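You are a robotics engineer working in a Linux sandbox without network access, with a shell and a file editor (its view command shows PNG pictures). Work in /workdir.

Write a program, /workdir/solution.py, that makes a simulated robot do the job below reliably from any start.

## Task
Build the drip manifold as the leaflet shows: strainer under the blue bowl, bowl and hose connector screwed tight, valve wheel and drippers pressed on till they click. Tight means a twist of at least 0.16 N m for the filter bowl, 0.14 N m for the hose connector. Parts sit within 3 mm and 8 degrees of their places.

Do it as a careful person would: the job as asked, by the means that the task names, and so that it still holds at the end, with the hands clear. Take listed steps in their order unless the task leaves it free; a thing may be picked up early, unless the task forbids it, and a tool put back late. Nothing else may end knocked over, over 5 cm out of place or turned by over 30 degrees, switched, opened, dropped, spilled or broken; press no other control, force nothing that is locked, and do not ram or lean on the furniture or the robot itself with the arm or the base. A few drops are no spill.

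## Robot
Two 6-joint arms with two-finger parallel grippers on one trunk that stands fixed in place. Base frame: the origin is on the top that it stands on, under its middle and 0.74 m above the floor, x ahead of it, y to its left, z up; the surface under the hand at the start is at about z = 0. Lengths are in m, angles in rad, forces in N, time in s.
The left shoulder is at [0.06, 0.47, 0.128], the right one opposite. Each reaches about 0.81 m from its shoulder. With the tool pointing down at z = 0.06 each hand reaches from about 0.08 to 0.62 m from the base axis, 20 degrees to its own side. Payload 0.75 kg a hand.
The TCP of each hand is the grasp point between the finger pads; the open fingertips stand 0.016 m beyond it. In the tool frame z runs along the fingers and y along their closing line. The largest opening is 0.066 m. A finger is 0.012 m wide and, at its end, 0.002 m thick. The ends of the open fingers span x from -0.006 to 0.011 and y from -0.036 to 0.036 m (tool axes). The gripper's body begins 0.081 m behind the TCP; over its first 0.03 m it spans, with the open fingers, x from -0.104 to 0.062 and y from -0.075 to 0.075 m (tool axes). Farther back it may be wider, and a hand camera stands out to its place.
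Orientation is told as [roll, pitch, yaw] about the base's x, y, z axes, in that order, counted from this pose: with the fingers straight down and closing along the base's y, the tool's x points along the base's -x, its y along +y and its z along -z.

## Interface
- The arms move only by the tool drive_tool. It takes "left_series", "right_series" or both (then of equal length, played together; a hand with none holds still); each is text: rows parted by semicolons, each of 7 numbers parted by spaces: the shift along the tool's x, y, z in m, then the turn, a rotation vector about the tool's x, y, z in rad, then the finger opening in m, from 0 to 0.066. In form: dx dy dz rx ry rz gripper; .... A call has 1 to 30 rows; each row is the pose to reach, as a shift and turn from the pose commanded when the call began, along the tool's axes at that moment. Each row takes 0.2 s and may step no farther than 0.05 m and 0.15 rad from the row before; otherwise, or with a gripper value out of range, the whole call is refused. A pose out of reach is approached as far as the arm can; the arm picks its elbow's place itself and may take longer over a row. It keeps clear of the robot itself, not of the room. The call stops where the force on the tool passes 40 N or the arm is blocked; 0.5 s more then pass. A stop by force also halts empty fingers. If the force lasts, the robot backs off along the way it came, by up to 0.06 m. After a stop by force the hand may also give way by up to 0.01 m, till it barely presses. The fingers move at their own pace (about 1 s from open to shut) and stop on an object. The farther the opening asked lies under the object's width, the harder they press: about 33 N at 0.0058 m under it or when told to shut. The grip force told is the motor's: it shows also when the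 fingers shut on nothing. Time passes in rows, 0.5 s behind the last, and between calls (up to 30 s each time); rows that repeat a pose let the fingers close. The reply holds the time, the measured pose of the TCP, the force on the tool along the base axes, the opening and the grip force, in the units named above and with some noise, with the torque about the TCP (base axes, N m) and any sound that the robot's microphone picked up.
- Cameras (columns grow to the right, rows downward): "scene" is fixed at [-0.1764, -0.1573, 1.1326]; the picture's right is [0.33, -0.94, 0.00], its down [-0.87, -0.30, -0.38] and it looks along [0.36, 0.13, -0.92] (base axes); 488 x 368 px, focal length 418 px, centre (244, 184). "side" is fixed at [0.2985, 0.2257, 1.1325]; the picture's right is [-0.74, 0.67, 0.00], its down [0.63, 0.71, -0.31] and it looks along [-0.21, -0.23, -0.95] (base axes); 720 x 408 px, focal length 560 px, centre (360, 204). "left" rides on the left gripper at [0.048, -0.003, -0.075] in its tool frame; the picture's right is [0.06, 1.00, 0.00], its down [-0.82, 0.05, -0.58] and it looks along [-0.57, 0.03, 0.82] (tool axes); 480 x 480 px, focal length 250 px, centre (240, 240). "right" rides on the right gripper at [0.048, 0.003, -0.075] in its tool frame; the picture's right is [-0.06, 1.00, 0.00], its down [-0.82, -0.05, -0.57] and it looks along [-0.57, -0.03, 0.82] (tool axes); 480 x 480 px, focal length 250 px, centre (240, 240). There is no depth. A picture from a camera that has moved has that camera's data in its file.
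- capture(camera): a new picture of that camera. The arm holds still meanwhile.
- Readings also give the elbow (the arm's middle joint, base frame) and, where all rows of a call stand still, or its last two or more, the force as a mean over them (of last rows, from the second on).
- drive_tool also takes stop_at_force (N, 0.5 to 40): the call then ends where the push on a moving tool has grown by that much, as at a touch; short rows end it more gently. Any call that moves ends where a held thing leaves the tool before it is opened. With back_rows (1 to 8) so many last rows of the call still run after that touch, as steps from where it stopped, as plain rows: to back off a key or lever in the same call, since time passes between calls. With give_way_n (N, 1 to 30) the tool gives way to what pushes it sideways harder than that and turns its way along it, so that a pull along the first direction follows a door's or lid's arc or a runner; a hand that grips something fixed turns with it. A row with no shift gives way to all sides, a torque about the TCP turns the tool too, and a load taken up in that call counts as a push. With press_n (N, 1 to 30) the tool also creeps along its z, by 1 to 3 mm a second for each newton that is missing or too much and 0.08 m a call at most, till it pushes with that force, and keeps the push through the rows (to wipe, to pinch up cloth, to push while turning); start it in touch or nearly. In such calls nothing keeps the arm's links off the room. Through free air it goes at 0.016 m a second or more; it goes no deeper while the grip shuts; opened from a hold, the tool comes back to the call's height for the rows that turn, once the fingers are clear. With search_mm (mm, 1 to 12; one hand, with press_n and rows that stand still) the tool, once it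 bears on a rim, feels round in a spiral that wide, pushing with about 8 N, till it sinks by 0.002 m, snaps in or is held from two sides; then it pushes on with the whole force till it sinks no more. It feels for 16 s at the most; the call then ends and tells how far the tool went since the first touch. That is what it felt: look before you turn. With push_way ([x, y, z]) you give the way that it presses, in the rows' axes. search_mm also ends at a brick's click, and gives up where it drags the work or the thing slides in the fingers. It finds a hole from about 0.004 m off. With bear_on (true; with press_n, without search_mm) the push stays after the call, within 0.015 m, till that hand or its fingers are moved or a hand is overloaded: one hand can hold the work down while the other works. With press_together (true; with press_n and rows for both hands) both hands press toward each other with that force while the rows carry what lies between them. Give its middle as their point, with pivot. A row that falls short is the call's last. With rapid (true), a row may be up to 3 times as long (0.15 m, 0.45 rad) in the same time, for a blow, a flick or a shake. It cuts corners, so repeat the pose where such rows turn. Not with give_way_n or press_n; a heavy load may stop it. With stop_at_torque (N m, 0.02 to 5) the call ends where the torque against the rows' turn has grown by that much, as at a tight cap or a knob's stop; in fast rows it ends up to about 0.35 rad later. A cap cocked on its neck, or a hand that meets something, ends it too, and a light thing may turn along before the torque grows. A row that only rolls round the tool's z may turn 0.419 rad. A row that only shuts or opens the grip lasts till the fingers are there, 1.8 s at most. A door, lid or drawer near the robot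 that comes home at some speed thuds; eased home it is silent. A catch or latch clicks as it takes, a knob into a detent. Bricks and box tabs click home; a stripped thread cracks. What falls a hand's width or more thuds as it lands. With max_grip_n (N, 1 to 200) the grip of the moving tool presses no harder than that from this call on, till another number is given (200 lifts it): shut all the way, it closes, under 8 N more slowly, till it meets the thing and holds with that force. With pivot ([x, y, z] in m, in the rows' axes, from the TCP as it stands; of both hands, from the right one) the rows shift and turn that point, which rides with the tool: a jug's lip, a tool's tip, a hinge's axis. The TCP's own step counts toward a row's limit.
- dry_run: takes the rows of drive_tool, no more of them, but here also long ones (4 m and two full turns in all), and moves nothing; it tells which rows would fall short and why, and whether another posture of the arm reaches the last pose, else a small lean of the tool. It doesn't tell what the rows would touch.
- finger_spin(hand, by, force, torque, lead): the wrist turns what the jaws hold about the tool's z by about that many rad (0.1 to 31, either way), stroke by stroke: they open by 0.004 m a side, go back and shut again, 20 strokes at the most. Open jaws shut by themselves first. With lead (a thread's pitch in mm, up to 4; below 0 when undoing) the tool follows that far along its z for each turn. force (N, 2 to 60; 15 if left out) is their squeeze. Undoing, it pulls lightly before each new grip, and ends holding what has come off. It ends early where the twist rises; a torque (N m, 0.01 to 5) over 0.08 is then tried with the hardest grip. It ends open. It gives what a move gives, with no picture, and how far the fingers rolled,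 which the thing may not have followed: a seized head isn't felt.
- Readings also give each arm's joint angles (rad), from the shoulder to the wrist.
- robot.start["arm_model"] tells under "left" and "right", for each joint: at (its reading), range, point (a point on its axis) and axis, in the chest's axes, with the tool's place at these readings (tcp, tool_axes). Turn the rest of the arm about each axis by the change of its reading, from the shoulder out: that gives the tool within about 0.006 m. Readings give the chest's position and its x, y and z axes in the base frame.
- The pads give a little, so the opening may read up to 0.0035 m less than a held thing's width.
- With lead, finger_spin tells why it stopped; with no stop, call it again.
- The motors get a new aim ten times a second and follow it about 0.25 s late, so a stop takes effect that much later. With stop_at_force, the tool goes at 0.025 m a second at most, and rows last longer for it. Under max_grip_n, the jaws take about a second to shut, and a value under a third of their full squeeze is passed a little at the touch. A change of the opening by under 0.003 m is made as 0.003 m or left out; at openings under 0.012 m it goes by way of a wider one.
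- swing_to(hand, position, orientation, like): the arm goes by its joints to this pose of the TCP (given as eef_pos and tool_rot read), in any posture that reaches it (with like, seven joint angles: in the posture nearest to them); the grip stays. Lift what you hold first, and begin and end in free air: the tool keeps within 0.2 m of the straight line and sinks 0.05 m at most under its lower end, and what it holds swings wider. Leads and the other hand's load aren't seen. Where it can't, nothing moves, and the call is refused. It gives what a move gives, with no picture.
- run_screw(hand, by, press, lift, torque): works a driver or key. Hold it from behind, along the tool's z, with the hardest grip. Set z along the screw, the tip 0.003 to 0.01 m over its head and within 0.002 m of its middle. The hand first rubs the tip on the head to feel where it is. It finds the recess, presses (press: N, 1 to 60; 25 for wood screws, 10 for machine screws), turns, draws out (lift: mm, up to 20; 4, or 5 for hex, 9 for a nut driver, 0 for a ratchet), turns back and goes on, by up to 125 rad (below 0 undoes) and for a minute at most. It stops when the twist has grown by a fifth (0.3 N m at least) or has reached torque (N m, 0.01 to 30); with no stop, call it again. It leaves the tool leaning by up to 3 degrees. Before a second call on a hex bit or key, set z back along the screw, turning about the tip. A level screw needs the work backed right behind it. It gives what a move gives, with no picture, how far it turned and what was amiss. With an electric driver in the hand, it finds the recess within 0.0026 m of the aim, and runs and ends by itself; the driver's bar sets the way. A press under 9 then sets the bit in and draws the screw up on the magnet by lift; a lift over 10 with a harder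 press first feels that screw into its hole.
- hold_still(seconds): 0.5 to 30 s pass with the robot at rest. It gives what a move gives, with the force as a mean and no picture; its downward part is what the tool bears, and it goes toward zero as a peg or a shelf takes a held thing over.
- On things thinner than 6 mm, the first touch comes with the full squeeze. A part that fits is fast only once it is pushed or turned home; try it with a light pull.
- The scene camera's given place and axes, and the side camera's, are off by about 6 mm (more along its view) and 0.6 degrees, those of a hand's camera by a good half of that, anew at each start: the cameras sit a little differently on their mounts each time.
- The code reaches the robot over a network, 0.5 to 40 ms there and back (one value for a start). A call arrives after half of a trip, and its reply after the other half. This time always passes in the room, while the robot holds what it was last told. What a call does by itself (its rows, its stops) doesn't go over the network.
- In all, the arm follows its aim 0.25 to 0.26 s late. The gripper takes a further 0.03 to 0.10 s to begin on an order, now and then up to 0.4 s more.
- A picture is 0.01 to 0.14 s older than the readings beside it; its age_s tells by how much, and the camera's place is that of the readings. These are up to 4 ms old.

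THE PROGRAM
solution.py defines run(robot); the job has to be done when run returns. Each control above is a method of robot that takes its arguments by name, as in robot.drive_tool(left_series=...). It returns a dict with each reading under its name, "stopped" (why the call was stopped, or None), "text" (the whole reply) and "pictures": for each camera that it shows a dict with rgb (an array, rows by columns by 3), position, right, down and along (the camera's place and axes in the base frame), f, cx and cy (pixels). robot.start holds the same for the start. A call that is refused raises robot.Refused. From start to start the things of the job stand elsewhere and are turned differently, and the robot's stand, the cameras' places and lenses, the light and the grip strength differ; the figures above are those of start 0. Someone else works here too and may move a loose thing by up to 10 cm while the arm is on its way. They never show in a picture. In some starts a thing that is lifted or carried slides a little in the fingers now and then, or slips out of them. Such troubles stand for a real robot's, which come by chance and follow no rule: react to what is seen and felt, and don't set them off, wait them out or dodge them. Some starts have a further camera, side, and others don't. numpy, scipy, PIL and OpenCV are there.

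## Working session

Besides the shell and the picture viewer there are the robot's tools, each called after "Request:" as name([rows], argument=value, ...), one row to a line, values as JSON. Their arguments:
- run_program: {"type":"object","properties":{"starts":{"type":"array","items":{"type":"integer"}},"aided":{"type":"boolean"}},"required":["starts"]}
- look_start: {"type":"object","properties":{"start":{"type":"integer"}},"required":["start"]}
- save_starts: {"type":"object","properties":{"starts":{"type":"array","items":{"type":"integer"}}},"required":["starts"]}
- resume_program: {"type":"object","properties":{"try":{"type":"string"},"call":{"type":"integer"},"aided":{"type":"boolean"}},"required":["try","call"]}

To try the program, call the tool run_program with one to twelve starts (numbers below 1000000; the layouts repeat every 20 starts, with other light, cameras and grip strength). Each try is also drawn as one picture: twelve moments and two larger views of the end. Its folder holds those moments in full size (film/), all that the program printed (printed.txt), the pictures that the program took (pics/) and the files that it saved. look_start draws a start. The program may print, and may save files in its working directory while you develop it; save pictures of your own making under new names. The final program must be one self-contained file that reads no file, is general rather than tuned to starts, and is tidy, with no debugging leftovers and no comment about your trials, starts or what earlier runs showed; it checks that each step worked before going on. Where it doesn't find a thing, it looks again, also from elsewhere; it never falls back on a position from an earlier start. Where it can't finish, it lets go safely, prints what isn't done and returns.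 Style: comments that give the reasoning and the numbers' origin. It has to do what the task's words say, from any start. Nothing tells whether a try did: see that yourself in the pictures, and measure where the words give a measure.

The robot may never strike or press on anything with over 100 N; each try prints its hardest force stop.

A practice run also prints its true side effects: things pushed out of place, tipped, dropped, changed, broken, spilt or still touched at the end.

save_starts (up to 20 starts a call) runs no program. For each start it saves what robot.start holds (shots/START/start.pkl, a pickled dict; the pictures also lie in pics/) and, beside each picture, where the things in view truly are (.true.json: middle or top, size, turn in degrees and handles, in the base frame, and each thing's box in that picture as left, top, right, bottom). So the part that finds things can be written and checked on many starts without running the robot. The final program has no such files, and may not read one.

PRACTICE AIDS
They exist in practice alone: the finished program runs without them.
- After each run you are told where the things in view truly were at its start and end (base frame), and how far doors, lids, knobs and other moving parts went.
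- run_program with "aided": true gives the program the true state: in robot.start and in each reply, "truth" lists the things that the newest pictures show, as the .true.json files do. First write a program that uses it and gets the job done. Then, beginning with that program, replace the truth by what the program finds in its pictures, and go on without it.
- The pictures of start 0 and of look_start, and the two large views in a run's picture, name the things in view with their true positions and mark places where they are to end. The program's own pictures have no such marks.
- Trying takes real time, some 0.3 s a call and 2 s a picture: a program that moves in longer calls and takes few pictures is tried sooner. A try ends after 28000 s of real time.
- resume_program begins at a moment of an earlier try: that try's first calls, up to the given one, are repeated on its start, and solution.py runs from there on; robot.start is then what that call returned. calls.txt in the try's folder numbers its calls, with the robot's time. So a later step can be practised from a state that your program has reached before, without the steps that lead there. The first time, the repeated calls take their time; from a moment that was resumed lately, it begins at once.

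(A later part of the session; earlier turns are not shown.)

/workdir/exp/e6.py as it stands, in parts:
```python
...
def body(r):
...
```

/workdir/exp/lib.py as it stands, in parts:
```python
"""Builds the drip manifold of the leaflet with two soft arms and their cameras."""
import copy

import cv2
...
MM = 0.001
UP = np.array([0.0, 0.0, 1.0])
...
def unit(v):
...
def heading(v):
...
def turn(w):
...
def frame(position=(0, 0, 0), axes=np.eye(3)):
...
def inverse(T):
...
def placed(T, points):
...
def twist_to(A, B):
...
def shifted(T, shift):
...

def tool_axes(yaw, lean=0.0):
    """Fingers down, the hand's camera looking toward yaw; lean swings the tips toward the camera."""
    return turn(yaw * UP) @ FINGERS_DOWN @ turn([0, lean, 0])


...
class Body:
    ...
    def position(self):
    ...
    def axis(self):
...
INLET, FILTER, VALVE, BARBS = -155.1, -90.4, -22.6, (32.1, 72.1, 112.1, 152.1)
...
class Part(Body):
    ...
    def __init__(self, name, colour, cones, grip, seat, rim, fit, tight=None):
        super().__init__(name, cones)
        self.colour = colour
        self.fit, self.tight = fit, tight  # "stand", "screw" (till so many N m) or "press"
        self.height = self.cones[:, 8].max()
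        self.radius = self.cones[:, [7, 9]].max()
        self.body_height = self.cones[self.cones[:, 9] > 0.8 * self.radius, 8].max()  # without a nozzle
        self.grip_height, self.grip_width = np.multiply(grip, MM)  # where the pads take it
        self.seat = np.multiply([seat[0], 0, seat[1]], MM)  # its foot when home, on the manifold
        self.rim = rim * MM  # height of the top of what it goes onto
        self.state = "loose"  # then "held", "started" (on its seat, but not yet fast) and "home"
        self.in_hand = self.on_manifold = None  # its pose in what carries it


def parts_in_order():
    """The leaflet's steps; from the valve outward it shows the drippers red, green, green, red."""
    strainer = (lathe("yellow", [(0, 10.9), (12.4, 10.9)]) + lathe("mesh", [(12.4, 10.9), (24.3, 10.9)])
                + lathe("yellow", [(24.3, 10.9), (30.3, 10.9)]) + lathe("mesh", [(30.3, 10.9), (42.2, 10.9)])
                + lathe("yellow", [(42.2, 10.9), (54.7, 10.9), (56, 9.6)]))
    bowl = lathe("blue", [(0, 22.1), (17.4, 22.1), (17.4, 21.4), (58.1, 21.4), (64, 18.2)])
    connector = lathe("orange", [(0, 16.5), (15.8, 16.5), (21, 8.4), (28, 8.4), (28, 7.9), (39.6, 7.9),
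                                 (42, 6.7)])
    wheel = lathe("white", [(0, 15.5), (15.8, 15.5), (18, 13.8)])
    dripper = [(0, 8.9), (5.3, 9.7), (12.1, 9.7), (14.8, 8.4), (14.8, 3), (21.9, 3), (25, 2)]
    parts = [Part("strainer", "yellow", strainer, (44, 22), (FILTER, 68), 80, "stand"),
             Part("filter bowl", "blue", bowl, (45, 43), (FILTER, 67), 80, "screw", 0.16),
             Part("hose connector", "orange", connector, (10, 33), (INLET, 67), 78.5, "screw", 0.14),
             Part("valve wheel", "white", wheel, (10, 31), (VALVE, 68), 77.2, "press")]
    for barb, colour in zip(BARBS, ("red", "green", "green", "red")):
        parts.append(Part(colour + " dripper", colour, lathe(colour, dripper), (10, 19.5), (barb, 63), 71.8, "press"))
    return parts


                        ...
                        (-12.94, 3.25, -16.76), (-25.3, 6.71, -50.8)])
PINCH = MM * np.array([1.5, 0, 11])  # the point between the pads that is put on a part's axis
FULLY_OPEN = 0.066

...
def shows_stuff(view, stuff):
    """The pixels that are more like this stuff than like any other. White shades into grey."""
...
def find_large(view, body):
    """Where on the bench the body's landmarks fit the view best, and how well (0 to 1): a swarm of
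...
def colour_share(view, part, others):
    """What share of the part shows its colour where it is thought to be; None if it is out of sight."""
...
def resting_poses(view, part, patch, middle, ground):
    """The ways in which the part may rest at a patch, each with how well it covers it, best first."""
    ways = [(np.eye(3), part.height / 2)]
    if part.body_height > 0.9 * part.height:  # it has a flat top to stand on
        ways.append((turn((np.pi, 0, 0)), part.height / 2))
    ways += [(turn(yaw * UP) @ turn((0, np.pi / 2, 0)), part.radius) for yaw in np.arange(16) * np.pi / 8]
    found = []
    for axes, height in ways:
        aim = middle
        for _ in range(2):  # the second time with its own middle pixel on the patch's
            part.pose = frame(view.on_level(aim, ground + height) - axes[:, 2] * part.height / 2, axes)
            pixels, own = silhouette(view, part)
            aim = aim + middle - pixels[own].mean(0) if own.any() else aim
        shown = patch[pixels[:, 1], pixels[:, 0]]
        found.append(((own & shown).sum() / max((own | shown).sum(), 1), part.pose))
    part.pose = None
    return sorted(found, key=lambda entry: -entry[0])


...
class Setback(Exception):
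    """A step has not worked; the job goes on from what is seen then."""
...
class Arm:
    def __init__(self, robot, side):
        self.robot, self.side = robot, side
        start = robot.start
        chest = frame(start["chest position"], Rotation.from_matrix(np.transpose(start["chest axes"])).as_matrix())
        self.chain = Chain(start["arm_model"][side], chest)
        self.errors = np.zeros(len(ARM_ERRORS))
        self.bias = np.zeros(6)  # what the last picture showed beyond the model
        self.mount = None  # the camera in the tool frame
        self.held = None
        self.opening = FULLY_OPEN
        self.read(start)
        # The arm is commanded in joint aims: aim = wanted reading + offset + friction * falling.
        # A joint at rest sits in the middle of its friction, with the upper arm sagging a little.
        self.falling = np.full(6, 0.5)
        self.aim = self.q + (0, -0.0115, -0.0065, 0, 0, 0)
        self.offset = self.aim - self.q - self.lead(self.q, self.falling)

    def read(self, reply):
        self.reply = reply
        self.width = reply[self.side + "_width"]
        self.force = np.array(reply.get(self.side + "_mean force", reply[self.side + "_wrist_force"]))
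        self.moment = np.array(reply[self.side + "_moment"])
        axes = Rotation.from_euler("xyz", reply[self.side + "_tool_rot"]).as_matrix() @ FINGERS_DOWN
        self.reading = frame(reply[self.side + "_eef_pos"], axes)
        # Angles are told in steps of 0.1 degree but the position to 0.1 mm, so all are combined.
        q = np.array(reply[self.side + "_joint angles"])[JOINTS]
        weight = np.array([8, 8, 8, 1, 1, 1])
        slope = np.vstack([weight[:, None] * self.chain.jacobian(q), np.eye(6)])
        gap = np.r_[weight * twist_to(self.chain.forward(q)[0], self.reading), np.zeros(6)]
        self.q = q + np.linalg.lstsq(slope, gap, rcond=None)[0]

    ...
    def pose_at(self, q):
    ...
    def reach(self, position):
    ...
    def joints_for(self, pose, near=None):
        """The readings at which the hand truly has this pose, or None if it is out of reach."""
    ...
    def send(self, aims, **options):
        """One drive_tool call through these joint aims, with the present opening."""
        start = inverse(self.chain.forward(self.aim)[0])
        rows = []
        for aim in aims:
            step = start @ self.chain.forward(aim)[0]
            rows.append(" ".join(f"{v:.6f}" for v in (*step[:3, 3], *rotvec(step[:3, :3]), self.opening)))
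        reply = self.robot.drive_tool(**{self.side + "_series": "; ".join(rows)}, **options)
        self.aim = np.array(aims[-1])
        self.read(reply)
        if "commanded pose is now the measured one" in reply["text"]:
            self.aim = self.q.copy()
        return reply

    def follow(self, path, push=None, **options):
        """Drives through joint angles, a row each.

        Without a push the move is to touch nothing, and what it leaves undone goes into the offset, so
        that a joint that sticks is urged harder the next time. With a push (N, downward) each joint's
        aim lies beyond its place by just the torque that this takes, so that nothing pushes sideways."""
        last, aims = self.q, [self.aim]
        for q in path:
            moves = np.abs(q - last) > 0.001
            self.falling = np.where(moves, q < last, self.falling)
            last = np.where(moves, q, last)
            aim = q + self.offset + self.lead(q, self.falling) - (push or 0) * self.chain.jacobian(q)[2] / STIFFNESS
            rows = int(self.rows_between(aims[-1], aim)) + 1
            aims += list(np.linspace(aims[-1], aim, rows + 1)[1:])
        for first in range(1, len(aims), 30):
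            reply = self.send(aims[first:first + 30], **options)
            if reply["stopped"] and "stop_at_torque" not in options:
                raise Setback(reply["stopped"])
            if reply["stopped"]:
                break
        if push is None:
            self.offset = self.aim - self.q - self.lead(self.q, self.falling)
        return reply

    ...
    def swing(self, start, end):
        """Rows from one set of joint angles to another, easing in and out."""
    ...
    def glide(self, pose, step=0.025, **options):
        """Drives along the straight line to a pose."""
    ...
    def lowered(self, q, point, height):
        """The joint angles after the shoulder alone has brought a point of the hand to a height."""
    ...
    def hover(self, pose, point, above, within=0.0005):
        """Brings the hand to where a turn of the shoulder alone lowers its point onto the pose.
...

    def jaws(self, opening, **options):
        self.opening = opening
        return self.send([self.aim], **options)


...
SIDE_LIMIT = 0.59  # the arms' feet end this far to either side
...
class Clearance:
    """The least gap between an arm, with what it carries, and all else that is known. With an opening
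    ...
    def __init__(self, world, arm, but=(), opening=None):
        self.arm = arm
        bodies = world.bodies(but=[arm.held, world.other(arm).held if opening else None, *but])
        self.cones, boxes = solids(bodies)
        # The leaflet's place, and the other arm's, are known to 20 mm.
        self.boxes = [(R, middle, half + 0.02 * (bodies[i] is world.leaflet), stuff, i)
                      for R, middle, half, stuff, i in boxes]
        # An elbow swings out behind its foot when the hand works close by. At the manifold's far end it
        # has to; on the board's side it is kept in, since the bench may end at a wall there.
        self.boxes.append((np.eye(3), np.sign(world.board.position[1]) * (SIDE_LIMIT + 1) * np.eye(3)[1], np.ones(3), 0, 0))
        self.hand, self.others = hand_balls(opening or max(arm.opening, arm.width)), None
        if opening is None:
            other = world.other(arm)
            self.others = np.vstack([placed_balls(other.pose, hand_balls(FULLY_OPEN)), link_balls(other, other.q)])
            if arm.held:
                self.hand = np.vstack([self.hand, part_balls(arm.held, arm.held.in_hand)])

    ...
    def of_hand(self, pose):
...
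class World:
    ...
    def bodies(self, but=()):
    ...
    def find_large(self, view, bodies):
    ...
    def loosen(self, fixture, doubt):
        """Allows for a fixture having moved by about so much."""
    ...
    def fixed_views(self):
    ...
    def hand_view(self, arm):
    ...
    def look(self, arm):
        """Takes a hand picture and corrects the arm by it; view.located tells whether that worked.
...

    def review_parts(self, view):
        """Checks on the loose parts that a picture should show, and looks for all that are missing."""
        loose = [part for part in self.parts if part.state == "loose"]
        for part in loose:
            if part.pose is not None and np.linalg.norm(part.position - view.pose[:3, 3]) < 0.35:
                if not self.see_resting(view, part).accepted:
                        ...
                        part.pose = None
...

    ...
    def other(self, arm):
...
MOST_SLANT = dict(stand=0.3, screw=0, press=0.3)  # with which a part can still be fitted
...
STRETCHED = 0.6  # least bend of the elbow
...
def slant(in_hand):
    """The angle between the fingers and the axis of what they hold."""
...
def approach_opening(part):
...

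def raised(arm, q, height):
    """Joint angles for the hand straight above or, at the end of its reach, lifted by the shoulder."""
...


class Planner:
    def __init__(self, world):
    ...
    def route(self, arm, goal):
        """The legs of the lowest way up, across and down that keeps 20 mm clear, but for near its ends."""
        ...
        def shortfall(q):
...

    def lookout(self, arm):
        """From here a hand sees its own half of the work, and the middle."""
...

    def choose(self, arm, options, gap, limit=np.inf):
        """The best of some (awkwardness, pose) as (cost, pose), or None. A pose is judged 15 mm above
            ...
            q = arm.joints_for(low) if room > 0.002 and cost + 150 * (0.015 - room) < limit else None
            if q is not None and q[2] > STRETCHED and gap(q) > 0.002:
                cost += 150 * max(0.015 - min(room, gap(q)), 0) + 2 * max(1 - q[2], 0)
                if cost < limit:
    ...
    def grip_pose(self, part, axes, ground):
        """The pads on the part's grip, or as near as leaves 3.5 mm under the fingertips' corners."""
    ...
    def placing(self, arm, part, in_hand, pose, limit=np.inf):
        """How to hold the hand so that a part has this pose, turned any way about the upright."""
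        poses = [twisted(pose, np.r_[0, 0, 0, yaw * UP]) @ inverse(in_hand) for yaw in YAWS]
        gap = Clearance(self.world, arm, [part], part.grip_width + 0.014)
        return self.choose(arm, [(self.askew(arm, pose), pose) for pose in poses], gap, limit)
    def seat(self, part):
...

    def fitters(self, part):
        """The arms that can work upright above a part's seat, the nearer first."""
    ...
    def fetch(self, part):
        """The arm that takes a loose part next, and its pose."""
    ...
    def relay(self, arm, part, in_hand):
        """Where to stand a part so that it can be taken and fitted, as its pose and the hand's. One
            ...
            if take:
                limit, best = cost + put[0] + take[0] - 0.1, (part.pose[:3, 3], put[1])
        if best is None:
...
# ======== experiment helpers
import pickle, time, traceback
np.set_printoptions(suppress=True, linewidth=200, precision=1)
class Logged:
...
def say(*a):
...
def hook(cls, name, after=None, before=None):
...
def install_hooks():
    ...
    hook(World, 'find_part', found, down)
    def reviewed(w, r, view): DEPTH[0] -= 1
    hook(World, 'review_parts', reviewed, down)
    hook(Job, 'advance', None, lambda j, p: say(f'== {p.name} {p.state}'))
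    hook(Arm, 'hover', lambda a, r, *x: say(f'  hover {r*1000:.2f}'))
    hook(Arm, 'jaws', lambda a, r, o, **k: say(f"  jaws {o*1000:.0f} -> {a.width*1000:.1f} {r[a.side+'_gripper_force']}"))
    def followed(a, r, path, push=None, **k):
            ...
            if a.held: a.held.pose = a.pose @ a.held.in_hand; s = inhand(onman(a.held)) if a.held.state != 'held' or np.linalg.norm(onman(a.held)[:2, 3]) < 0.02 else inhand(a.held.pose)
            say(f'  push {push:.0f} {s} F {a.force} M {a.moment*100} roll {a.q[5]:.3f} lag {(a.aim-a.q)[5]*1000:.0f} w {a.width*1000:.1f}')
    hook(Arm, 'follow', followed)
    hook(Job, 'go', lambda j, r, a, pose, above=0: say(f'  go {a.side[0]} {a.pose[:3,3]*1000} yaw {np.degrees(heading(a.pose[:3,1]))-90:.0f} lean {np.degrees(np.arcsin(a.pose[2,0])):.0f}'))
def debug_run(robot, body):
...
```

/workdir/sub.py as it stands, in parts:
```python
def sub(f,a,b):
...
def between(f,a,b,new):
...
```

View /workdir/view/a.png

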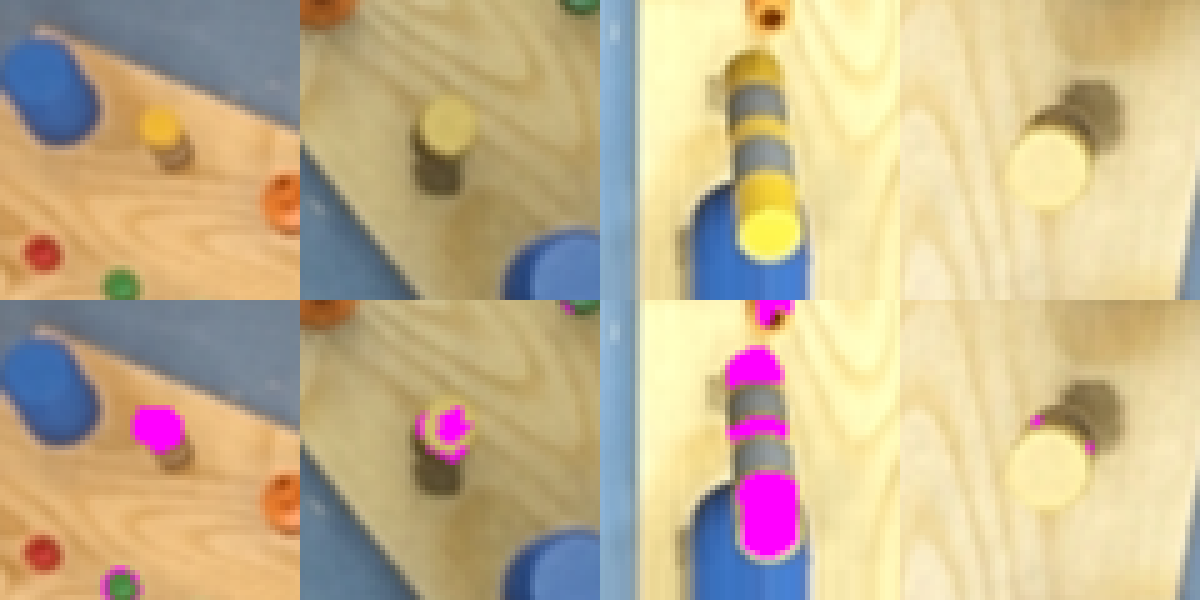

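```bash
cd /workdir && cp -r src tmp/src_before_job2 && python3 - <<'E'
from sub import *
sub('00_head.py','''def tool_axes(''','''def spun(T, centre, angle):
    """Turned clockwise, as seen from above, about the upright through a point."""
    R = turn(-angle * UP)
    return frame(centre + R @ (T[:3, 3] - centre), R @ T[:3, :3])


def tool_axes(''')
sub('10_shapes.py','(INLET, 67), 78.5','(INLET, 68.5), 78.5')
sub('10_shapes.py','(barb, 63), 71.8','(barb, 64), 71.8')
sub('10_shapes.py','''PINCH = MM * np.array([1.5, 0, 11])  # the point between the pads that is put on a part's axis
''','''PINCH = MM * np.array([1, 0, 11])  # the point between the pads that is put on a part's axis
TIPS = MM * np.array([5, 0, 16])  # the middle between the fingertips
''')
sub('10_shapes.py','''        self.in_hand = self.on_manifold = None  # its pose in what carries it
''','''        self.in_hand = self.on_manifold = None  # its pose in what carries it
        self.fast = False  # its snap has been heard, or its twist felt
        self.twists = []  # felt while it was screwed on
''')
sub('30_arm.py','''        reply = self.robot.drive_tool(**{self.side + "_series": "; ".join(rows)}, **options)
''','''        try:
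            reply = self.robot.drive_tool(**{self.side + "_series": "; ".join(rows)}, **options)
        except self.robot.Refused as refusal:
            raise Setback(f"the robot refused a move: {refusal}")
        self.snaps += any("snap" in line or "click" in line for line in reply["text"].splitlines() if "heard" in line)
''')
sub('30_arm.py','''        self.held = None
''','''        self.held = None
        self.snaps = 0  # how many have been heard during this arm's moves
''')
sub('30_arm.py','''        self.moment = np.array(reply[self.side + "_moment"])
''','')
sub('30_arm.py','''        self.reading = frame(reply[self.side + "_eef_pos"], axes)
''','''        self.reading = frame(reply[self.side + "_eef_pos"], axes)
        self.twist = -axes[:, 2] @ reply[self.side + "_moment"]  # only the last joint's friction is in this
''')
sub('30_arm.py','''            if reply["stopped"] and "stop_at_torque" not in options:
                raise Setback(reply["stopped"])
            if reply["stopped"]:
                break
''','''            if reply["stopped"]:
                raise Setback(reply["stopped"])
''')
sub('30_arm.py','''    def jaws(self, opening''','''    def mean_twist(self):
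        """A reading scatters by 0.02 N m; four of them halve that."""
        twists = [self.twist]
        for _ in range(3):
            self.read(self.robot.hold_still(seconds=0.5))
            twists.append(self.twist)
        return np.mean(twists)

    def jaws(self, opening''')

# clearance: the wall side is unknown till the board is found
sub('35_clearance.py','''        self.boxes.append((np.eye(3), np.sign(world.board.position[1]) * (SIDE_LIMIT + 1) * np.eye(3)[1], np.ones(3), 0, 0))
''','''        for side in (-1, 1) if world.board.pose is None else [np.sign(world.board.position[1])]:
            self.boxes.append((np.eye(3), np.array([0, side * (SIDE_LIMIT + 1), 0]), np.ones(3), 0, 0))
''')

between('45_plans.py','def raised(','class Planner','''def raised(arm, q, height, outward=0.0):
    """Joint angles for the hand above its place, and so many times as far outward. At the end of its
    reach it is lifted by the shoulder alone."""
    pose = arm.pose_at(q)
    if pose[2, 3] >= height:
        return q
    way = UP + outward * unit((pose[:3, 3] - arm.chain.shoulder) * (1, 1, 0))
    above = arm.joints_for(shifted(pose, (height - pose[2, 3]) * way), q)
    return above if above is not None and above[2] > STRETCHED else arm.lowered(q, (0, 0, 0), height)


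''')
sub('45_plans.py','''        found = []
        for aside in ([], [arm.joints_for(self.parking(arm))]):
            for height in (0, 0.1, 0.13, 0.16, 0.2, 0.25, 0.31):
                stops = [arm.q, raised(arm, arm.q, height), *aside, raised(arm, goal, height), goal]
                legs = [arm.swing(a, b) for a, b in zip(stops, stops[1:]) if a is not b]
''','''        def above(q, height):
            """Close to the shoulder, going straight up swings the elbow back; going outward too does not."""
            ways = [raised(arm, q, height, outward) for outward in (0, 0.5, 1)]
            return next((way for way in ways if shortfall(way) <= 0), ways[-1])

        found = []
        for aside in ([], [arm.joints_for(self.parking(arm))]):
            for height in (0, 0.1, 0.13, 0.16, 0.2, 0.25, 0.31):
                stops = [arm.q, above(arm.q, height), *aside, above(goal, height), goal]
                legs = [arm.swing(a, b) for a, b in zip(stops, stops[1:]) if a is not b]
''')
between('45_plans.py','    def lookout(','    def choose','''    def lookouts(self, arm):
        """Poses from which a hand sees its half of the bench: from above, and then aslant from four sides,
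        since the top of a part may glare, or another thing may hide it."""
        side = np.sign(arm.chain.shoulder[1])
        poses = [frame((x, y * side, z), tool_axes(yaw * side, lean)) for x, y, z, yaw, lean in (
            (0.16, 0.25, 0.29, -1.55, 0.4), (0.3, 0.2, 0.24, 3.1, 0), (0.16, 0.08, 0.26, 1.2, 0),
            (0.1, 0.22, 0.26, 0, 0), (0.1, 0.22, 0.26, -2.8, 0))]
        gap = Clearance(self.world, arm, opening=FULLY_OPEN)
        return [pose for pose in poses for q in [arm.joints_for(pose)] if q is not None and gap(q) > 0.015]

''')
sub('45_plans.py','''            if q is not None and q[2] > STRETCHED and gap(q) > 0.002:
''','''            if q is not None and q[2] > STRETCHED and min(gap(q), gap(raised(arm, q, pose[2, 3] + 0.055))) > 0.002:
''')
sub('45_plans.py','''    def fitters(self''','''    def stroke(self, arm, part):
        """How far back (below 0) and forth the open hand can turn round a seated part: 1.5 rad at most."""
        gap = Clearance(self.world, arm, [part], release_opening(part))
        lowest, ends = shifted(arm.pose, (part.seat[2] - part.position[2]) * UP), []
        for step in (-0.1, 0.1):
            angle, q = 0, arm.q
            while abs(angle) < 1.45:
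                q = arm.joints_for(spun(lowest, part.position, angle + step), q)
                if q is None or gap(q) < 0.004:
                    break
                angle += step
            ends.append(angle)
        return ends

    def fitters(self''')
sub('45_plans.py','''def raised(''','''def release_opening(part):
    return part.grip_width + 0.014


def raised(''')
sub('45_plans.py','[part], part.grip_width + 0.014)','[part], release_opening(part))')
E
cat > src/50_job.py <<'E'


# ----------------------------------------------------------------------------------------------
# Handling: looking round, and taking, carrying and leaving parts.
# ----------------------------------------------------------------------------------------------

class Handling:
    def __init__(self, robot):
        self.world = World(robot)
        self.plan = Planner(self.world)
        self.searched = {}  # for each part, how many places it has been looked for from

    # ------------------------------------------------------------------ moving

    def go(self, arm, pose, above=0.0):
        goal = arm.joints_for(pose)
        if goal is None:
            raise Setback("the place is out of reach")
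        for leg in self.plan.route(arm, raised(arm, goal, pose[2, 3] + above)):
            arm.follow(leg)

    def park(self, arm):
        parking = self.plan.parking(arm)
        if np.linalg.norm(arm.pose[:3, 3] - parking[:3, 3]) > 0.04:
            self.go(arm, parking)

    def travel(self, arm, pose, above=0.0):
        self.park(self.world.other(arm))
        self.go(arm, pose, above)

    def rise(self, arm, by):
        arm.glide(arm.pose_at(raised(arm, arm.q, arm.pose[2, 3] + by)))

    # ------------------------------------------------------------------ looking round

    def lookouts(self, near):
        """All (arm, pose) to look from: both arms' first ones, and then their second ones, and so on."""
        arms = sorted(self.world.arms, key=lambda arm: arm.reach(near))
        places = [(rank, arm, pose) for arm in arms for rank, pose in enumerate(self.plan.lookouts(arm))]
        return [place[1:] for place in sorted(places, key=lambda place: place[0])]

    def survey(self):
        world = self.world
        large, views = [*world.fixtures, world.leaflet], []

        def unsure():  # a thing in plain view scores 0.75 or more
            return [body for body in large if world.scores.get(body, 0) < 0.7]

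        for view in world.fixed_views():
            world.find_large(view, large)
            views.append(view)
        for arm in world.arms:  # above the leaflet's top, wherever that stands
            self.rise(arm, max(0.31 - arm.pose[2, 3], 0.01))
        for arm in world.arms:
            self.park(arm)
        for view in world.fixed_views() if unsure() else ():
            world.find_large(view, unsure())
            views.append(view)
        for count, (arm, pose) in enumerate(self.lookouts(np.zeros(3))):
            if not unsure() or count >= 2 and all(body.pose is not None for body in world.fixtures):
                break
            self.travel(arm, pose)
            world.find_large(world.hand_view(arm), unsure())
        if any(body.pose is None for body in world.fixtures):
            raise Setback("the manifold or the board of parts is not to be seen")
        for arm, pose in self.lookouts(world.manifold.position)[:2]:
            self.travel(arm, pose)
            views.append(world.look(arm))
        world.wide_views = [(view, shows_stuff(view, "bench")) for view in views]
        for view in views[:-3:-1]:
            world.review_parts(view)

    def search(self, part):
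        """Looks from ever other places till a part is found; the fixed cameras come last."""
        world = self.world
        places = self.lookouts(world.board.position if part.last_seen is None else part.last_seen)
        for _ in places:
            self.searched[part] = count = self.searched.get(part, 0 if part.last_seen is not None else 2) + 1
            arm, pose = places[(count - 1) % len(places)]
            self.travel(arm, pose)
            world.review_parts(world.look(arm))
            if part.pose is not None:
                return
        self.park(arm)
        for view in world.fixed_views():
            world.review_parts(view)
        if part.pose is None:
            raise Setback("it is not to be seen")

    # ------------------------------------------------------------------ taking and leaving

    def sight(self, arm, part):
        """Finds a part's exact place from close by."""
        world = self.world
        if part.state == "started":
            world.loosen(world.manifold, 0.0015)  # it is not fixed, and gives a little to the work
        view = world.look(arm)
        if not (world.see_seated if part.state == "started" else world.see_resting)(view, part).accepted:
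            part.lose()
            world.review_parts(view)
            raise Setback("it is not where it was")
        return view

    def take(self, arm, part, pose):
        """Comes down over a part, looking from two heights, and grips it."""
        in_hand = inverse(pose) @ part.pose
        arm.opening = approach_opening(part)
        self.travel(arm, pose, part.clear_height)
        self.world.review_parts(self.sight(arm, part), but=part)
        pose = part.pose @ inverse(in_hand)
        if Clearance(self.world, arm, [part], arm.opening).of_hand(shifted(pose, 0.01 * UP)) < 0:
            raise Setback("another thing is in the fingers' way")
        arm.glide(shifted(pose, 0.005 * UP))
        self.sight(arm, part)
        pose = part.pose @ inverse(in_hand)
        arm.hover(pose, PINCH, 0.004, 0.001)
        arm.follow([arm.lowered(arm.q, PINCH, placed(pose, PINCH)[2])] * 2)
        self.grip(arm, part)

    def grip(self, arm, part):
        """The strainer's thin mesh gets a light grip; the others need all of it for twist and push."""
        arm.jaws(0, max_grip_n=12 if part.fit == "stand" else 200)
        if not self.holds(arm, part):
            arm.jaws(approach_opening(part))
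            raise Setback("the fingers have not got it")
        self.world.bodies()
        part.in_hand = inverse(arm.pose) @ part.pose
        part.in_hand[1, 3] = 0  # the pads have brought it to their middle
        arm.held, part.on_manifold = part, None
        if part.state == "loose":
            part.state = "held"

    def holds(self, arm, part):
        """The opening may read 3.5 mm less than a held thing's width."""
        return -0.005 < arm.width - part.grip_width < 0.004

    def release(self, arm):
        part = arm.held
        self.world.bodies()
        if part.state == "held":
            part.state = "loose"
        else:
            part.on_manifold = inverse(self.world.manifold.pose) @ part.pose
        arm.held = None
        arm.jaws(release_opening(part))

    def see_held(self, arm):
        """Finds how the part sits in the fingers now, since it may have slid; False if that isn't seen."""
        view = self.world.look(arm)
        if not self.holds(arm, arm.held):
            raise Setback("it has slipped out of the fingers")
        return any(self.world.see_held(view, arm, doubt).accepted for doubt in (1, 3))

    def upright_at(self, arm, position):
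        """The pose, nearest to the present one, in which the held part stands upright at a position."""
        part = arm.held
        self.world.bodies()
        return frame(position, turn(np.cross(part.axis, UP)) @ part.pose[:3, :3]) @ inverse(part.in_hand)

    def put_down(self, arm, part):
        """Leaves a held part on a free place, for the other hand or for a better grip."""
        rest, pose = self.plan.relay(arm, part, part.in_hand)
        self.travel(arm, pose, 0.03)
        self.see_held(arm)
        pose = self.upright_at(arm, rest[:3, 3]) if rest[2, 2] > 0.8 else pose
        arm.glide(shifted(pose, 0.003 * UP))
        arm.glide(shifted(arm.pose, (pose[2, 3] - arm.pose[2, 3] - 0.001) * UP), push=3)
        self.release(arm)
        part.pose = frame(np.r_[part.position[:2], rest[2, 3]], np.eye(3) if rest[2, 2] > 0.8 else part.pose[:3, :3])
        self.rise(arm, part.clear_height)
        self.sight(arm, part)
E
cat > src/55_fitting.py <<'E'


# ----------------------------------------------------------------------------------------------
# The job. Each part goes from loose to held, started and home; after a setback the hands draw
# back, and the next step is chosen by the state that the part is then found in.
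# ----------------------------------------------------------------------------------------------

class Job(Handling):
    OVER_ALL = 0.145  # the bowl's top, at 0.131 m, is the highest thing on the manifold
    MOST_STEPS = 30  # for one part; it takes 4 to 7 when all goes well

    def off_seat(self, part):
        """How far a part is beside its place and above it, and how much it leans."""
        self.world.bodies()
        shift = part.position - self.plan.seat(part)[:3, 3]
        return np.linalg.norm(shift[:2]), shift[2], np.linalg.norm(part.axis[:2]) + (part.axis[2] < 0)

    def centred(self, part):
        beside, _, lean = self.off_seat(part)
        return beside < 0.0025 and lean < 0.12

    def fitting_pose(self, arm, part):
        """The hand's pose for the held part's place; None if it takes the other hand or a new grip."""
        if arm in self.plan.fitters(part) and slant(part.in_hand) < MOST_SLANT[part.fit] + 0.08:
            best = self.plan.placing(arm, part, part.in_hand, self.plan.seat(part))
            return best and best[1]

    # ------------------------------------------------------------------ onto the seat

    def start(self, arm, part, pose):
        """Sets a held part onto its seat, looking first from above all that may have been moved."""
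        depth, planned = part.rim - part.seat[2], self.plan.seat(part)
        self.travel(arm, pose, self.OVER_ALL - part.seat[2])
        if not self.see_held(arm):
            return self.put_down(arm, part)
        if np.linalg.norm(twist_to(planned, self.plan.seat(part))[:3]) > 0.01 or self.fitting_pose(arm, part) is None:
            return
        pose = self.upright_at(arm, self.plan.seat(part)[:3, 3])
        arm.glide(arm.pose_at(raised(arm, arm.joints_for(pose, arm.q), pose[2, 3] + depth + 0.012)))
        for attempt in range(6):
            if not self.see_held(arm):
                raise Setback("it is not to be seen between the fingers")
            foot = part.in_hand[:3, 3]
            pose = self.upright_at(arm, placed(self.plan.seat(part), (depth - 0.001) * UP))
            landed = arm.lowered(arm.q, foot, part.rim - 0.001)
            miss = np.linalg.norm((placed(arm.pose_at(landed), foot) - placed(pose, foot))[:2])
            if attempt and miss < 0.0005 + 0.0001 * attempt:
                break
            arm.hover(pose, foot, 0.005, 0.0004)
        part.state = "started"
        arm.follow(arm.swing(arm.q, arm.lowered(arm.q, foot, part.rim - 0.003)), push=0)

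    def take_off(self, arm, part, why):
        """Lifts a part that has not gone onto its seat, to start it anew."""
        part.state, part.fast, part.twists = "held", False, []
        raise Setback(why)

    def stand(self, arm, part):
        """The strainer is only lowered into the filter head, with little more than the joints' friction."""
        for push in (3, 6):
            arm.glide(shifted(arm.pose, -self.off_seat(part)[1] * UP), 0.003, push=push)
            if self.off_seat(part)[1] < 0.0015:
                return True
        self.take_off(arm, part, "it has caught on the filter head")

    # ------------------------------------------------------------------ push fits

    def push_home(self, arm, pose, most):
        """Pushes the hand toward a pose, ever harder while it sticks, till a snap is heard, the force
        reads most (N), or it is 3 mm past the pose. Returns whether it snapped."""
        snaps, push = arm.snaps, 3
        while arm.snaps == snaps and push < 45 and arm.pose[2, 3] > pose[2, 3] - 0.003:
            height = arm.pose[2, 3]
            try:
                arm.glide(shifted(pose, (height - 0.001 - pose[2, 3]) * UP), push=push)
            except Setback:  # the robot's own limit of 40 N
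                break
            if arm.force[2] > most:
                break
            push += 3 * (arm.pose[2, 3] > height - 0.001)
        arm.glide(arm.pose, push=0)
        return arm.snaps > snaps

    def press(self, arm, part):
        """From about 25 N on, a part slides between the pads; if that is too little, press_down follows."""
        if self.push_home(arm, self.upright_at(arm, self.plan.seat(part)[:3, 3]), 22):
            return True
        if self.see_held(arm) and not self.centred(part):
            self.take_off(arm, part, "it has missed its seat")
        return False

    def press_down(self, arm, part):
        """Presses with the fingertips on the part's top, 10 mm apart to leave a nozzle free."""
        axes = tool_axes(heading(arm.pose[:3, 1]) - np.pi / 2)
        proud = self.off_seat(part)[1]
        pose = frame(placed(self.plan.seat(part), (part.body_height + proud) * UP) - axes @ TIPS, axes)
        arm.jaws(0.01)
        arm.hover(pose, TIPS, part.height - part.body_height + 0.004)
        arm.hover(pose, TIPS, 0.003)
        arm.follow(arm.swing(arm.q, arm.lowered(arm.q, TIPS, placed(pose, TIPS)[2])), push=0)
        part.fast = self.push_home(arm, shifted(pose, -max(proud, 0) * UP), 36)
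        self.rise(arm, 0.025)

    # ------------------------------------------------------------------ threads

    def screw(self, arm, part):
        """Strokes of the wrist, with a new grip for each. Both threads take three turns."""
        arm.glide(shifted(arm.pose, -0.003 * UP), push=4)
        back, forth = self.plan.stroke(arm, part)
        if forth - back < 0.3:
            raise Setback("there is no room to turn it")
        yaw, first, turned = heading(arm.pose[:3, 1]) - np.pi / 2, self.off_seat(part)[1], forth
        while not self.tighten(arm, part, forth - back if turned > forth else forth):
            if turned > 4 * np.pi and self.off_seat(part)[1] > max(first - 0.001, 0.005):
                self.take_off(arm, part, "its thread has not taken")
            if turned > 10 * np.pi:
                raise Setback("it does not come tight")
            self.release(arm)
            for _ in range(3):
                arm.glide(self.plan.grip_pose(part, tool_axes(yaw - back), 0))
                self.sight(arm, part)
                if np.linalg.norm(placed(arm.pose, PINCH) - placed(part.pose, part.grip_height * UP)) < 0.0025:
                    break
            self.grip(arm, part)
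            turned += forth - back
        return True

    def tighten(self, arm, part, angle):
        """One stroke, in steps after each of which the twist is read. Returns whether the part is tight.

        The seal takes up some 0.45 N m a rad over the last half rad, and then comes a hard stop. So steps
        of 0.25 rad can't pass it unfelt, and those of 0.05 rad end it gently. What is read beyond the drag
        of the free thread has to be 0.05 N m more than the task asks: five times its scatter."""
        gripped, centre, twists = arm.pose, part.position, part.twists
        done, step = 0, 0.1
        while done < angle - 0.01:
            done = min(done + step, angle)
            pose = spun(gripped, centre, done)
            arm.glide(shifted(pose, (arm.pose[2, 3] - 0.0002 - pose[2, 3]) * UP), push=4)
            drag = np.clip(np.median(twists[:30]), 0.02, 0.12) if len(twists) > 5 else 0.06
            twists.append(arm.mean_twist() if arm.twist > drag + 0.06 else arm.twist)
            step = 0.05 if max(twists[-2:]) > drag + 0.06 else 0.25
            # A weak grip may slip before that; turning on would only walk the part out of the pads.
            slips = max(twists[-6:]) > max(twists[-3:]) and max(twists[-6:]) > drag + part.tight
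            if twists[-1] > drag + part.tight + 0.05 or slips:
                return True
        return False

    # ------------------------------------------------------------------ the order of things

    def inspect(self, part):
        """Looks at a part that has been left on its seat, and goes on with it if it is not home."""
        arm = min(self.plan.fitters(part), key=lambda arm: np.linalg.norm(arm.pose[:3, 3] - part.position))
        grip = self.plan.grip(arm, part, 0)
        if grip is None:
            raise Setback("no hand can get at it")
        arm.opening = approach_opening(part)
        self.travel(arm, grip[1], part.clear_height)
        self.sight(arm, part)
        # Heights are seen to 1.5 mm; a part that has missed its seat stands 6 mm too high, or more.
        if part.fast and self.centred(part) and self.off_seat(part)[1] < 0.004:
            part.state = "home"
        elif part.fit == "press" and self.centred(part):
            self.press_down(arm, part)
        else:
            part.fast = False
            self.take(arm, part, grip[1])
            if part.fit != "screw":
                self.take_off(arm, part, "it does not sit right")

    def advance(self, part):
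        """The one step that brings a part nearer to its place."""
        arm = next((arm for arm in self.world.arms if arm.held is part), None)
        self.world.bodies()
        if part.pose is None:
            self.search(part)
        elif part.state == "loose":
            arm, pose = self.plan.fetch(part)
            self.take(arm, part, pose)
            self.rise(arm, 0.03)
        elif part.state == "held":
            pose = self.fitting_pose(arm, part)
            self.put_down(arm, part) if pose is None else self.start(arm, part, pose)
        elif arm:
            part.fast = dict(stand=self.stand, screw=self.screw, press=self.press)[part.fit](arm, part)
            self.release(arm)
            self.rise(arm, part.clear_height)
        else:
            self.inspect(part)

    def recover(self):
        """After a setback: finds out what the hands still hold, and lifts them off the work."""
        for arm in self.world.arms:
            part = arm.held
            if part:
                arm.jaws(0)
                if part.state == "started":
                    self.release(arm)
                elif not self.holds(arm, part):
                    self.release(arm)
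                    part.lose()
            if arm.pose[2, 3] < 0.17:
                self.rise(arm, 0.04)

    def fit(self, part):
        trouble = "it would not go home"
        for _ in range(self.MOST_STEPS):
            try:
                self.advance(part)
            except Setback as setback:
                trouble = setback
                with contextlib.suppress(Setback):
                    self.recover()
            if part.state == "home":
                return
        raise Setback(f"{part.name}: {trouble}")

    def check_all(self):
        """A last look at all that can be seen; a part that has left its place counts as lost."""
        world = self.world
        arm, pose = self.lookouts(world.manifold.position)[0]
        self.travel(arm, pose)
        view = world.look(arm)
        for part in world.parts[1:]:
            share = colour_share(view, part, world.bodies(but=[part]))
            if view.located and share is not None and share < 0.2:
                part.state = "started"

    def build(self):
        self.survey()
        world = self.world
        # The drippers are one step. Those nearest to the fetching arm's foot are hard to get at, so they
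        # come last, when their neighbours are gone.
        supplier = min(world.arms, key=lambda arm: arm.reach(world.board.position))
        drippers = sorted(world.parts[4:], key=lambda part: 0 if part.pose is None else -supplier.reach(part.position))
        for part in world.parts[:4] + drippers:
            self.fit(part)
        self.check_all()
        for part in world.parts:
            if part.state != "home":
                self.fit(part)

    def withdraw(self):
        """Leaves what is still held where it can't fall, and takes the hands away."""
        for arm in self.world.arms:
            if arm.held:
                with contextlib.suppress(Setback):
                    self.put_down(arm, arm.held)
        for arm in sorted(self.world.arms, key=lambda arm: arm.pose[2, 3]):
            with contextlib.suppress(Setback):
                self.park(arm)


def run(robot):
    job = Job(robot)
    try:
        job.build()
    except Setback as setback:
        print(f"Stopped: {setback}.")
    job.withdraw()
    undone = [part.name for part in job.world.parts if part.state != "home"]
    print("Not done: " + ", ".join(undone) + "." if undone else "The manifold is built.")
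E
python3 - <<'E'
import sys; sys.path.insert(0,'/workdir')
from sub import *
sub('00_head.py','import copy\n','import contextlib\nimport copy\n')
sub('10_shapes.py','''        self.twists = []  # felt while it was screwed on
''','''        self.twists = []  # felt while it was screwed on
        self.last_seen = None  # where it was when it went missing
        self.clear_height = self.height - self.grip_height + 0.035  # lifts the fingertips 30 mm over it

    def lose(self):
        self.last_seen = self.position
        self.state, self.pose, self.on_manifold, self.fast, self.twists = "loose", None, None, False, []
''')
sub('40_world.py','''    def review_parts(self, view):
        """Checks on the loose parts that a picture should show, and looks for all that are missing."""
        loose = [part for part in self.parts if part.state == "loose"]
''','''    def review_parts(self, view, but=None):
        """Checks on the loose parts that a picture should show, and looks for all that are missing."""
        loose = [part for part in self.parts if part.state == "loose" and part is not but]
''')
sub('40_world.py','''                        part.pose = None
''','''                        part.lose()
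''')
sub('45_plans.py','(part.pose[:3, 3], put[1])','(part.pose, put[1])')
sub('/workdir/exp/dbg.py',"M {a.moment*100}","tw {a.twist:.2f}")
sub('/workdir/exp/dbg.py',"def reviewed(w, r, view): DEPTH[0] -= 1","def reviewed(w, r, view, **k): DEPTH[0] -= 1")
sub('/workdir/exp/dbg.py',"    hook(Arm, 'hover',","""    hook(Job, 'recover', None, lambda j: say('  ** SETBACK', sys.exc_info()[1]))
    hook(Arm, 'mean_twist', lambda a, r: say(f'  mean twist {r:.3f}'))
    hook(Planner, 'stroke', lambda p, r, *a: say('  stroke', np.round(r, 2).tolist()))
    hook(World, 'find_large', lambda w, r, v, bs: say('  large', {b.name: round(float(s), 2) for b, s in w.scores.items()}))
    hook(Arm, 'hover',""")
sub('/workdir/exp/dbg.py',"import pickle, time, traceback","import pickle, time, traceback, sys")
sub('/workdir/exp/dbg.py',"hook(Job, 'go',","hook(Handling, 'go',")
E
cat > exp/e8.py <<'E'
plain_run = run
def run(robot): debug_run(robot, plain_run)
E
./build.sh exp/dbg.py exp/e8.py; cat src/[0-9]*.py exp/dbg.py > exp/lib.py; time python3 exp/t6.py 0 1 10
```

```text
1951 solution.py
layout 0
   yellow take l27/-3/0 put [[1000 0 0 105]
 [0 1000 0 50]
 [0 0 1000 0]
 [0 0 0 1000]] l42/-6/0 take r52/5/0 seat r40/-7/0
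   blue   take l21/3/17 put [[1000 0 0 225]
 [0 1000 0 50]
 [0 0 1000 0]
 [0 0 0 1000]] l46/-6/17 take r55/3/0 seat r40/-7/0
   orange take l34/1/0 seat l51/-7/0
   white  take r57/15/-9 seat r34/-5/-9
   green  take l31/0/0 put [[1000 0 0 300]
 [0 1000 0 5]
 [0 0 1000 0]
 [0 0 0 1000]] l52/3/0 take r53/-3/0 seat r21/1/0
   green  take l26/-1/0 put [[1000 0 0 300]
 [0 1000 0 5]
 [0 0 1000 0]
 [0 0 0 1000]] l52/3/0 take r53/-3/0 seat r24/-1/0
   red    take l21/-2/9 put [[1000 0 0 285]
 [0 1000 0 5]
 [0 0 1000 0]
 [0 0 0 1000]] l52/4/9 take r53/-5/0 seat r17/5/0
   red    take l17/-4/26 put [[1000 0 0 150]
 [0 1000 0 80]
 [0 0 1000 9]
 [0 0 0 1000]] l40/32/26 take r56/-6/0 seat r28/-3/0
   time 20.7
layout 1
   yellow take l24/6/9 put [[1000 0 0 90]
 [0 1000 0 65]
 [0 0 1000 0]
 [0 0 0 1000]] l41/-4/9 take r54/3/0 seat r42/-2/0
   blue   take l17/2/26 put [[1000 0 0 90]
 [0 1000 0 65]
 [0 0 1000 0]
 [0 0 0 1000]] l41/55/26 take r54/-12/0 seat r42/-2/-0
   orange take l31/-6/0 seat l47/6/0
   white  take r59/25/-9/g13 seat r35/0/-9
   green  take l30/-6/0 put [[1000 0 0 90]
 [0 1000 0 80]
 [0 0 1000 0]
 [0 0 0 1000]] l39/-4/0 take r55/3/0 seat r23/-6/0
   green  take l25/-4/0 put [[1000 0 0 90]
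 [0 1000 0 80]
 [0 0 1000 0]
 [0 0 0 1000]] l39/-4/0 take r55/3/0 seat r26/5/0
   red    take l20/-2/17 put [[1000 0 0 90]
 [0 1000 0 80]
 [0 0 1000 0]
 [0 0 0 1000]] l39/160/17 take r55/3/0 seat r19/-1/-0
   red    take l16/2/26 put [[1000 0 0 90]
 [0 1000 0 80]
 [0 0 1000 0]
 [0 0 0 1000]] l39/160/26 take r55/3/0 seat r30/3/-0
   time 27.6
layout 10
   yellow take r23/-4/9 seat r53/116/9
   blue   take r15/-14/26 put [[1000 0 0 270]
 [0 1000 0 -280]
 [0 0 1000 0]
 [0 0 0 1000]] r29/3/26 take r28/3/0 seat r53/-4/-0
   orange take r30/-6/0 seat r47/-2/0
   white  take r36/6/0 put [[1000 0 0 285]
 [0 1000 0 5]
 [0 0 1000 0]
 [0 0 0 1000]] r53/-5/0 take l52/4/0 seat l37/-4/0
   green  take r30/-6/0 put [[1000 0 0 285]
 [0 1000 0 5]
 [0 0 1000 0]
 [0 0 0 1000]] r53/-5/0 take l52/4/0 seat l25/1/0
   green  take r26/-1/0 put [[1000 0 0 285]
 [0 1000 0 5]
 [0 0 1000 0]
 [0 0 0 1000]] r53/-5/0 take l52/4/0 seat l28/5/0
   red    take r22/5/9 put [[1000 0 0 285]
 [0 1000 0 -10]
 [0 0 1000 0]
 [0 0 0 1000]] r51/-4/9 take l53/5/0 seat l22/-4/0
   red    take r18/-1/9 put [[1000 0 0 285]
 [0 1000 0 -10]
 [0 0 1000 0]
 [0 0 0 1000]] r51/-4/9 take l53/5/0 seat l32/-7/0
   time 19.6
real	1m8.711s
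user	1m9.143s
sys	0m0.168s
```

Request:
run_program(starts=[0,21,50], aided=true)

```text
start 0: the program ran to its end; ended at 1175 s after 807 calls; force stops 0; side effects: none; picture: runs/014_start0/film.png
truly, at the start (base frame, m): drip manifold middle [0.16, -0.173, 0.04], turned -98.0 degrees; strainer middle [0.146, 0.213, 0.037], turned 86.0 degrees; filter bowl middle [0.151, 0.287, 0.041], turned 86.0 degrees; hose connector middle [0.14, 0.138, 0.03], turned 86.0 degrees; valve wheel middle [0.056, 0.104, 0.018], turned 86.0 degrees; red dripper middle [0.071, 0.308, 0.022], turned 86.0 degrees; green dripper middle [0.063, 0.209, 0.022], turned 86.0 degrees; green dripper middle [0.06, 0.159, 0.022], turned 86.0 degrees; red dripper middle [0.067, 0.259, 0.022], turned 86.0 degrees; manifold leaflet middle [0.469, -0.148, 0.133], turned -95.0 degrees; scrap tray middle [0.23, -0.717, 0.013], turned -89.0 degrees
truly, at the end (base frame, m): drip manifold middle [0.16, -0.172, 0.04], turned -98.0 degrees; strainer middle [0.172, -0.083, 0.096], turned 48.0 degrees; filter bowl middle [0.172, -0.083, 0.1], turned -21.0 degrees; hose connector middle [0.181, -0.019, 0.089], turned 38.0 degrees; valve wheel middle [0.163, -0.15, 0.077], turned 48.0 degrees; red dripper middle [0.326, -0.305, 0.01], turned -28.0 degrees; green dripper middle [0.15, -0.244, 0.077], turned 128.0 degrees; green dripper middle [0.144, -0.284, 0.077], turned 62.0 degrees; red dripper middle [0.139, -0.324, 0.077], turned 123.0 degrees; manifold leaflet middle [0.469, -0.148, 0.133], turned -95.0 degrees; fittings board middle [0.103, 0.201, 0.005], turned -94.0 degrees
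Stopped: red dripper: no hand can get at it.
Not done: red dripper.
calls 808 real 1049

start 21: the program ran to its end; ended at 1098 s after 747 calls; force stops 0; side effects: none; picture: runs/014_start21/film.png
truly, at the start (base frame, m): drip manifold middle [0.146, -0.149, 0.04], turned -89.0 degrees; strainer middle [0.095, 0.235, 0.037], turned 89.0 degrees; filter bowl middle [0.097, 0.31, 0.041], turned 89.0 degrees; hose connector middle [0.094, 0.16, 0.03], turned 89.0 degrees; valve wheel middle [0.011, 0.121, 0.018], turned 89.0 degrees; red dripper middle [0.015, 0.326, 0.022], turned 89.0 degrees; green dripper middle [0.013, 0.226, 0.022], turned 89.0 degrees; green dripper middle [0.012, 0.176, 0.022], turned 89.0 degrees; red dripper middle [0.014, 0.276, 0.022], turned 89.0 degrees; scrap tray middle [0.296, -0.68, 0.013], turned -85.0 degrees; manifold leaflet middle [0.342, 0.018, 0.133], turned -88.0 degrees; fittings board middle [0.053, 0.221, 0.005], turned -91.0 degrees
truly, at the end (base frame, m): drip manifold middle [0.146, -0.15, 0.04], turned -89.0 degrees; filter bowl middle [0.144, -0.06, 0.1], turned 102.0 degrees; hose connector middle [0.142, 0.005, 0.089], turned 68.0 degrees; valve wheel middle [0.145, -0.128, 0.077], turned 30.0 degrees; red dripper middle [0.015, 0.326, 0.022], turned 89.0 degrees; green dripper middle [0.148, -0.223, 0.077], turned 91.0 degrees; green dripper middle [0.149, -0.263, 0.077], turned 74.0 degrees; red dripper middle [0.233, -0.069, 0.01], turned -66.0 degrees; fittings board middle [0.053, 0.221, 0.005], turned -91.0 degrees; manifold leaflet middle [0.342, 0.018, 0.133], turned -88.0 degrees; scrap tray middle [0.296, -0.68, 0.013], turned -85.0 degrees
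truly, parts that move: slit tray blank left end wall turns from 90 (shut) to 0 (open) degrees: 0 at the start, 0 to 0 on the way, 0 at the end
Stopped: red dripper: no hand can get at it.
Not done: red dripper, red dripper.
calls 748 real 965

start 50: the program ran to its end; ended at 1099 s after 782 calls; force stops 0; side effects: none; picture: runs/014_start50/film.png
truly, at the start (base frame, m): drip manifold middle [0.175, 0.139, 0.04], turned 89.0 degrees; strainer middle [0.101, -0.251, 0.037], turned -92.0 degrees; filter bowl middle [0.099, -0.326, 0.041], turned -92.0 degrees; hose connector middle [0.104, -0.176, 0.03], turned -92.0 degrees; valve wheel middle [0.187, -0.139, 0.018], turned -92.0 degrees; red dripper middle [0.18, -0.344, 0.022], turned -92.0 degrees; green dripper middle [0.183, -0.244, 0.022], turned -92.0 degrees; green dripper middle [0.185, -0.194, 0.022], turned -92.0 degrees; red dripper middle [0.182, -0.294, 0.022], turned -92.0 degrees; fittings board middle [0.144, -0.237, 0.005], turned 88.0 degrees
truly, at the end (base frame, m): drip manifold middle [0.174, 0.138, 0.04], turned 89.0 degrees; strainer middle [0.172, 0.049, 0.096], turned 26.0 degrees; filter bowl middle [0.172, 0.048, 0.1], turned -85.0 degrees; hose connector middle [0.17, -0.017, 0.089], turned -97.0 degrees; valve wheel middle [0.174, 0.116, 0.077], turned -124.0 degrees; red dripper middle [0.175, 0.171, 0.077], turned -48.0 degrees; green dripper middle [0.176, 0.211, 0.077], turned -94.0 degrees; green dripper middle [0.177, 0.251, 0.077], turned 38.0 degrees; red dripper middle [0.178, 0.291, 0.077], turned -94.0 degrees; fittings board middle [0.144, -0.237, 0.005], turned 88.0 degrees
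truly, parts that move: slit tray blank front left corner tab turns from 90 (shut) to 0 (open) degrees: 0 at the start, 0 to 0 on the way, 0 at the end; slit tray blank front side wall turns from 90 (shut) to 0 (open) degrees: 0 at the start, 0 to 0 on the way, 0 at the end; slit tray blank front right corner tab turns from 90 (shut) to 0 (open) degrees: 0 at the start, 0 to 0 on the way, 0 at the end
solution.py:469: RuntimeWarning: Mean of empty slice.
  if unsure and tries and results[0][2].mean() < 0.8:
  ret = ret.dtype.type(ret / rcount)
The manifold is built.
calls 783 real 997
```

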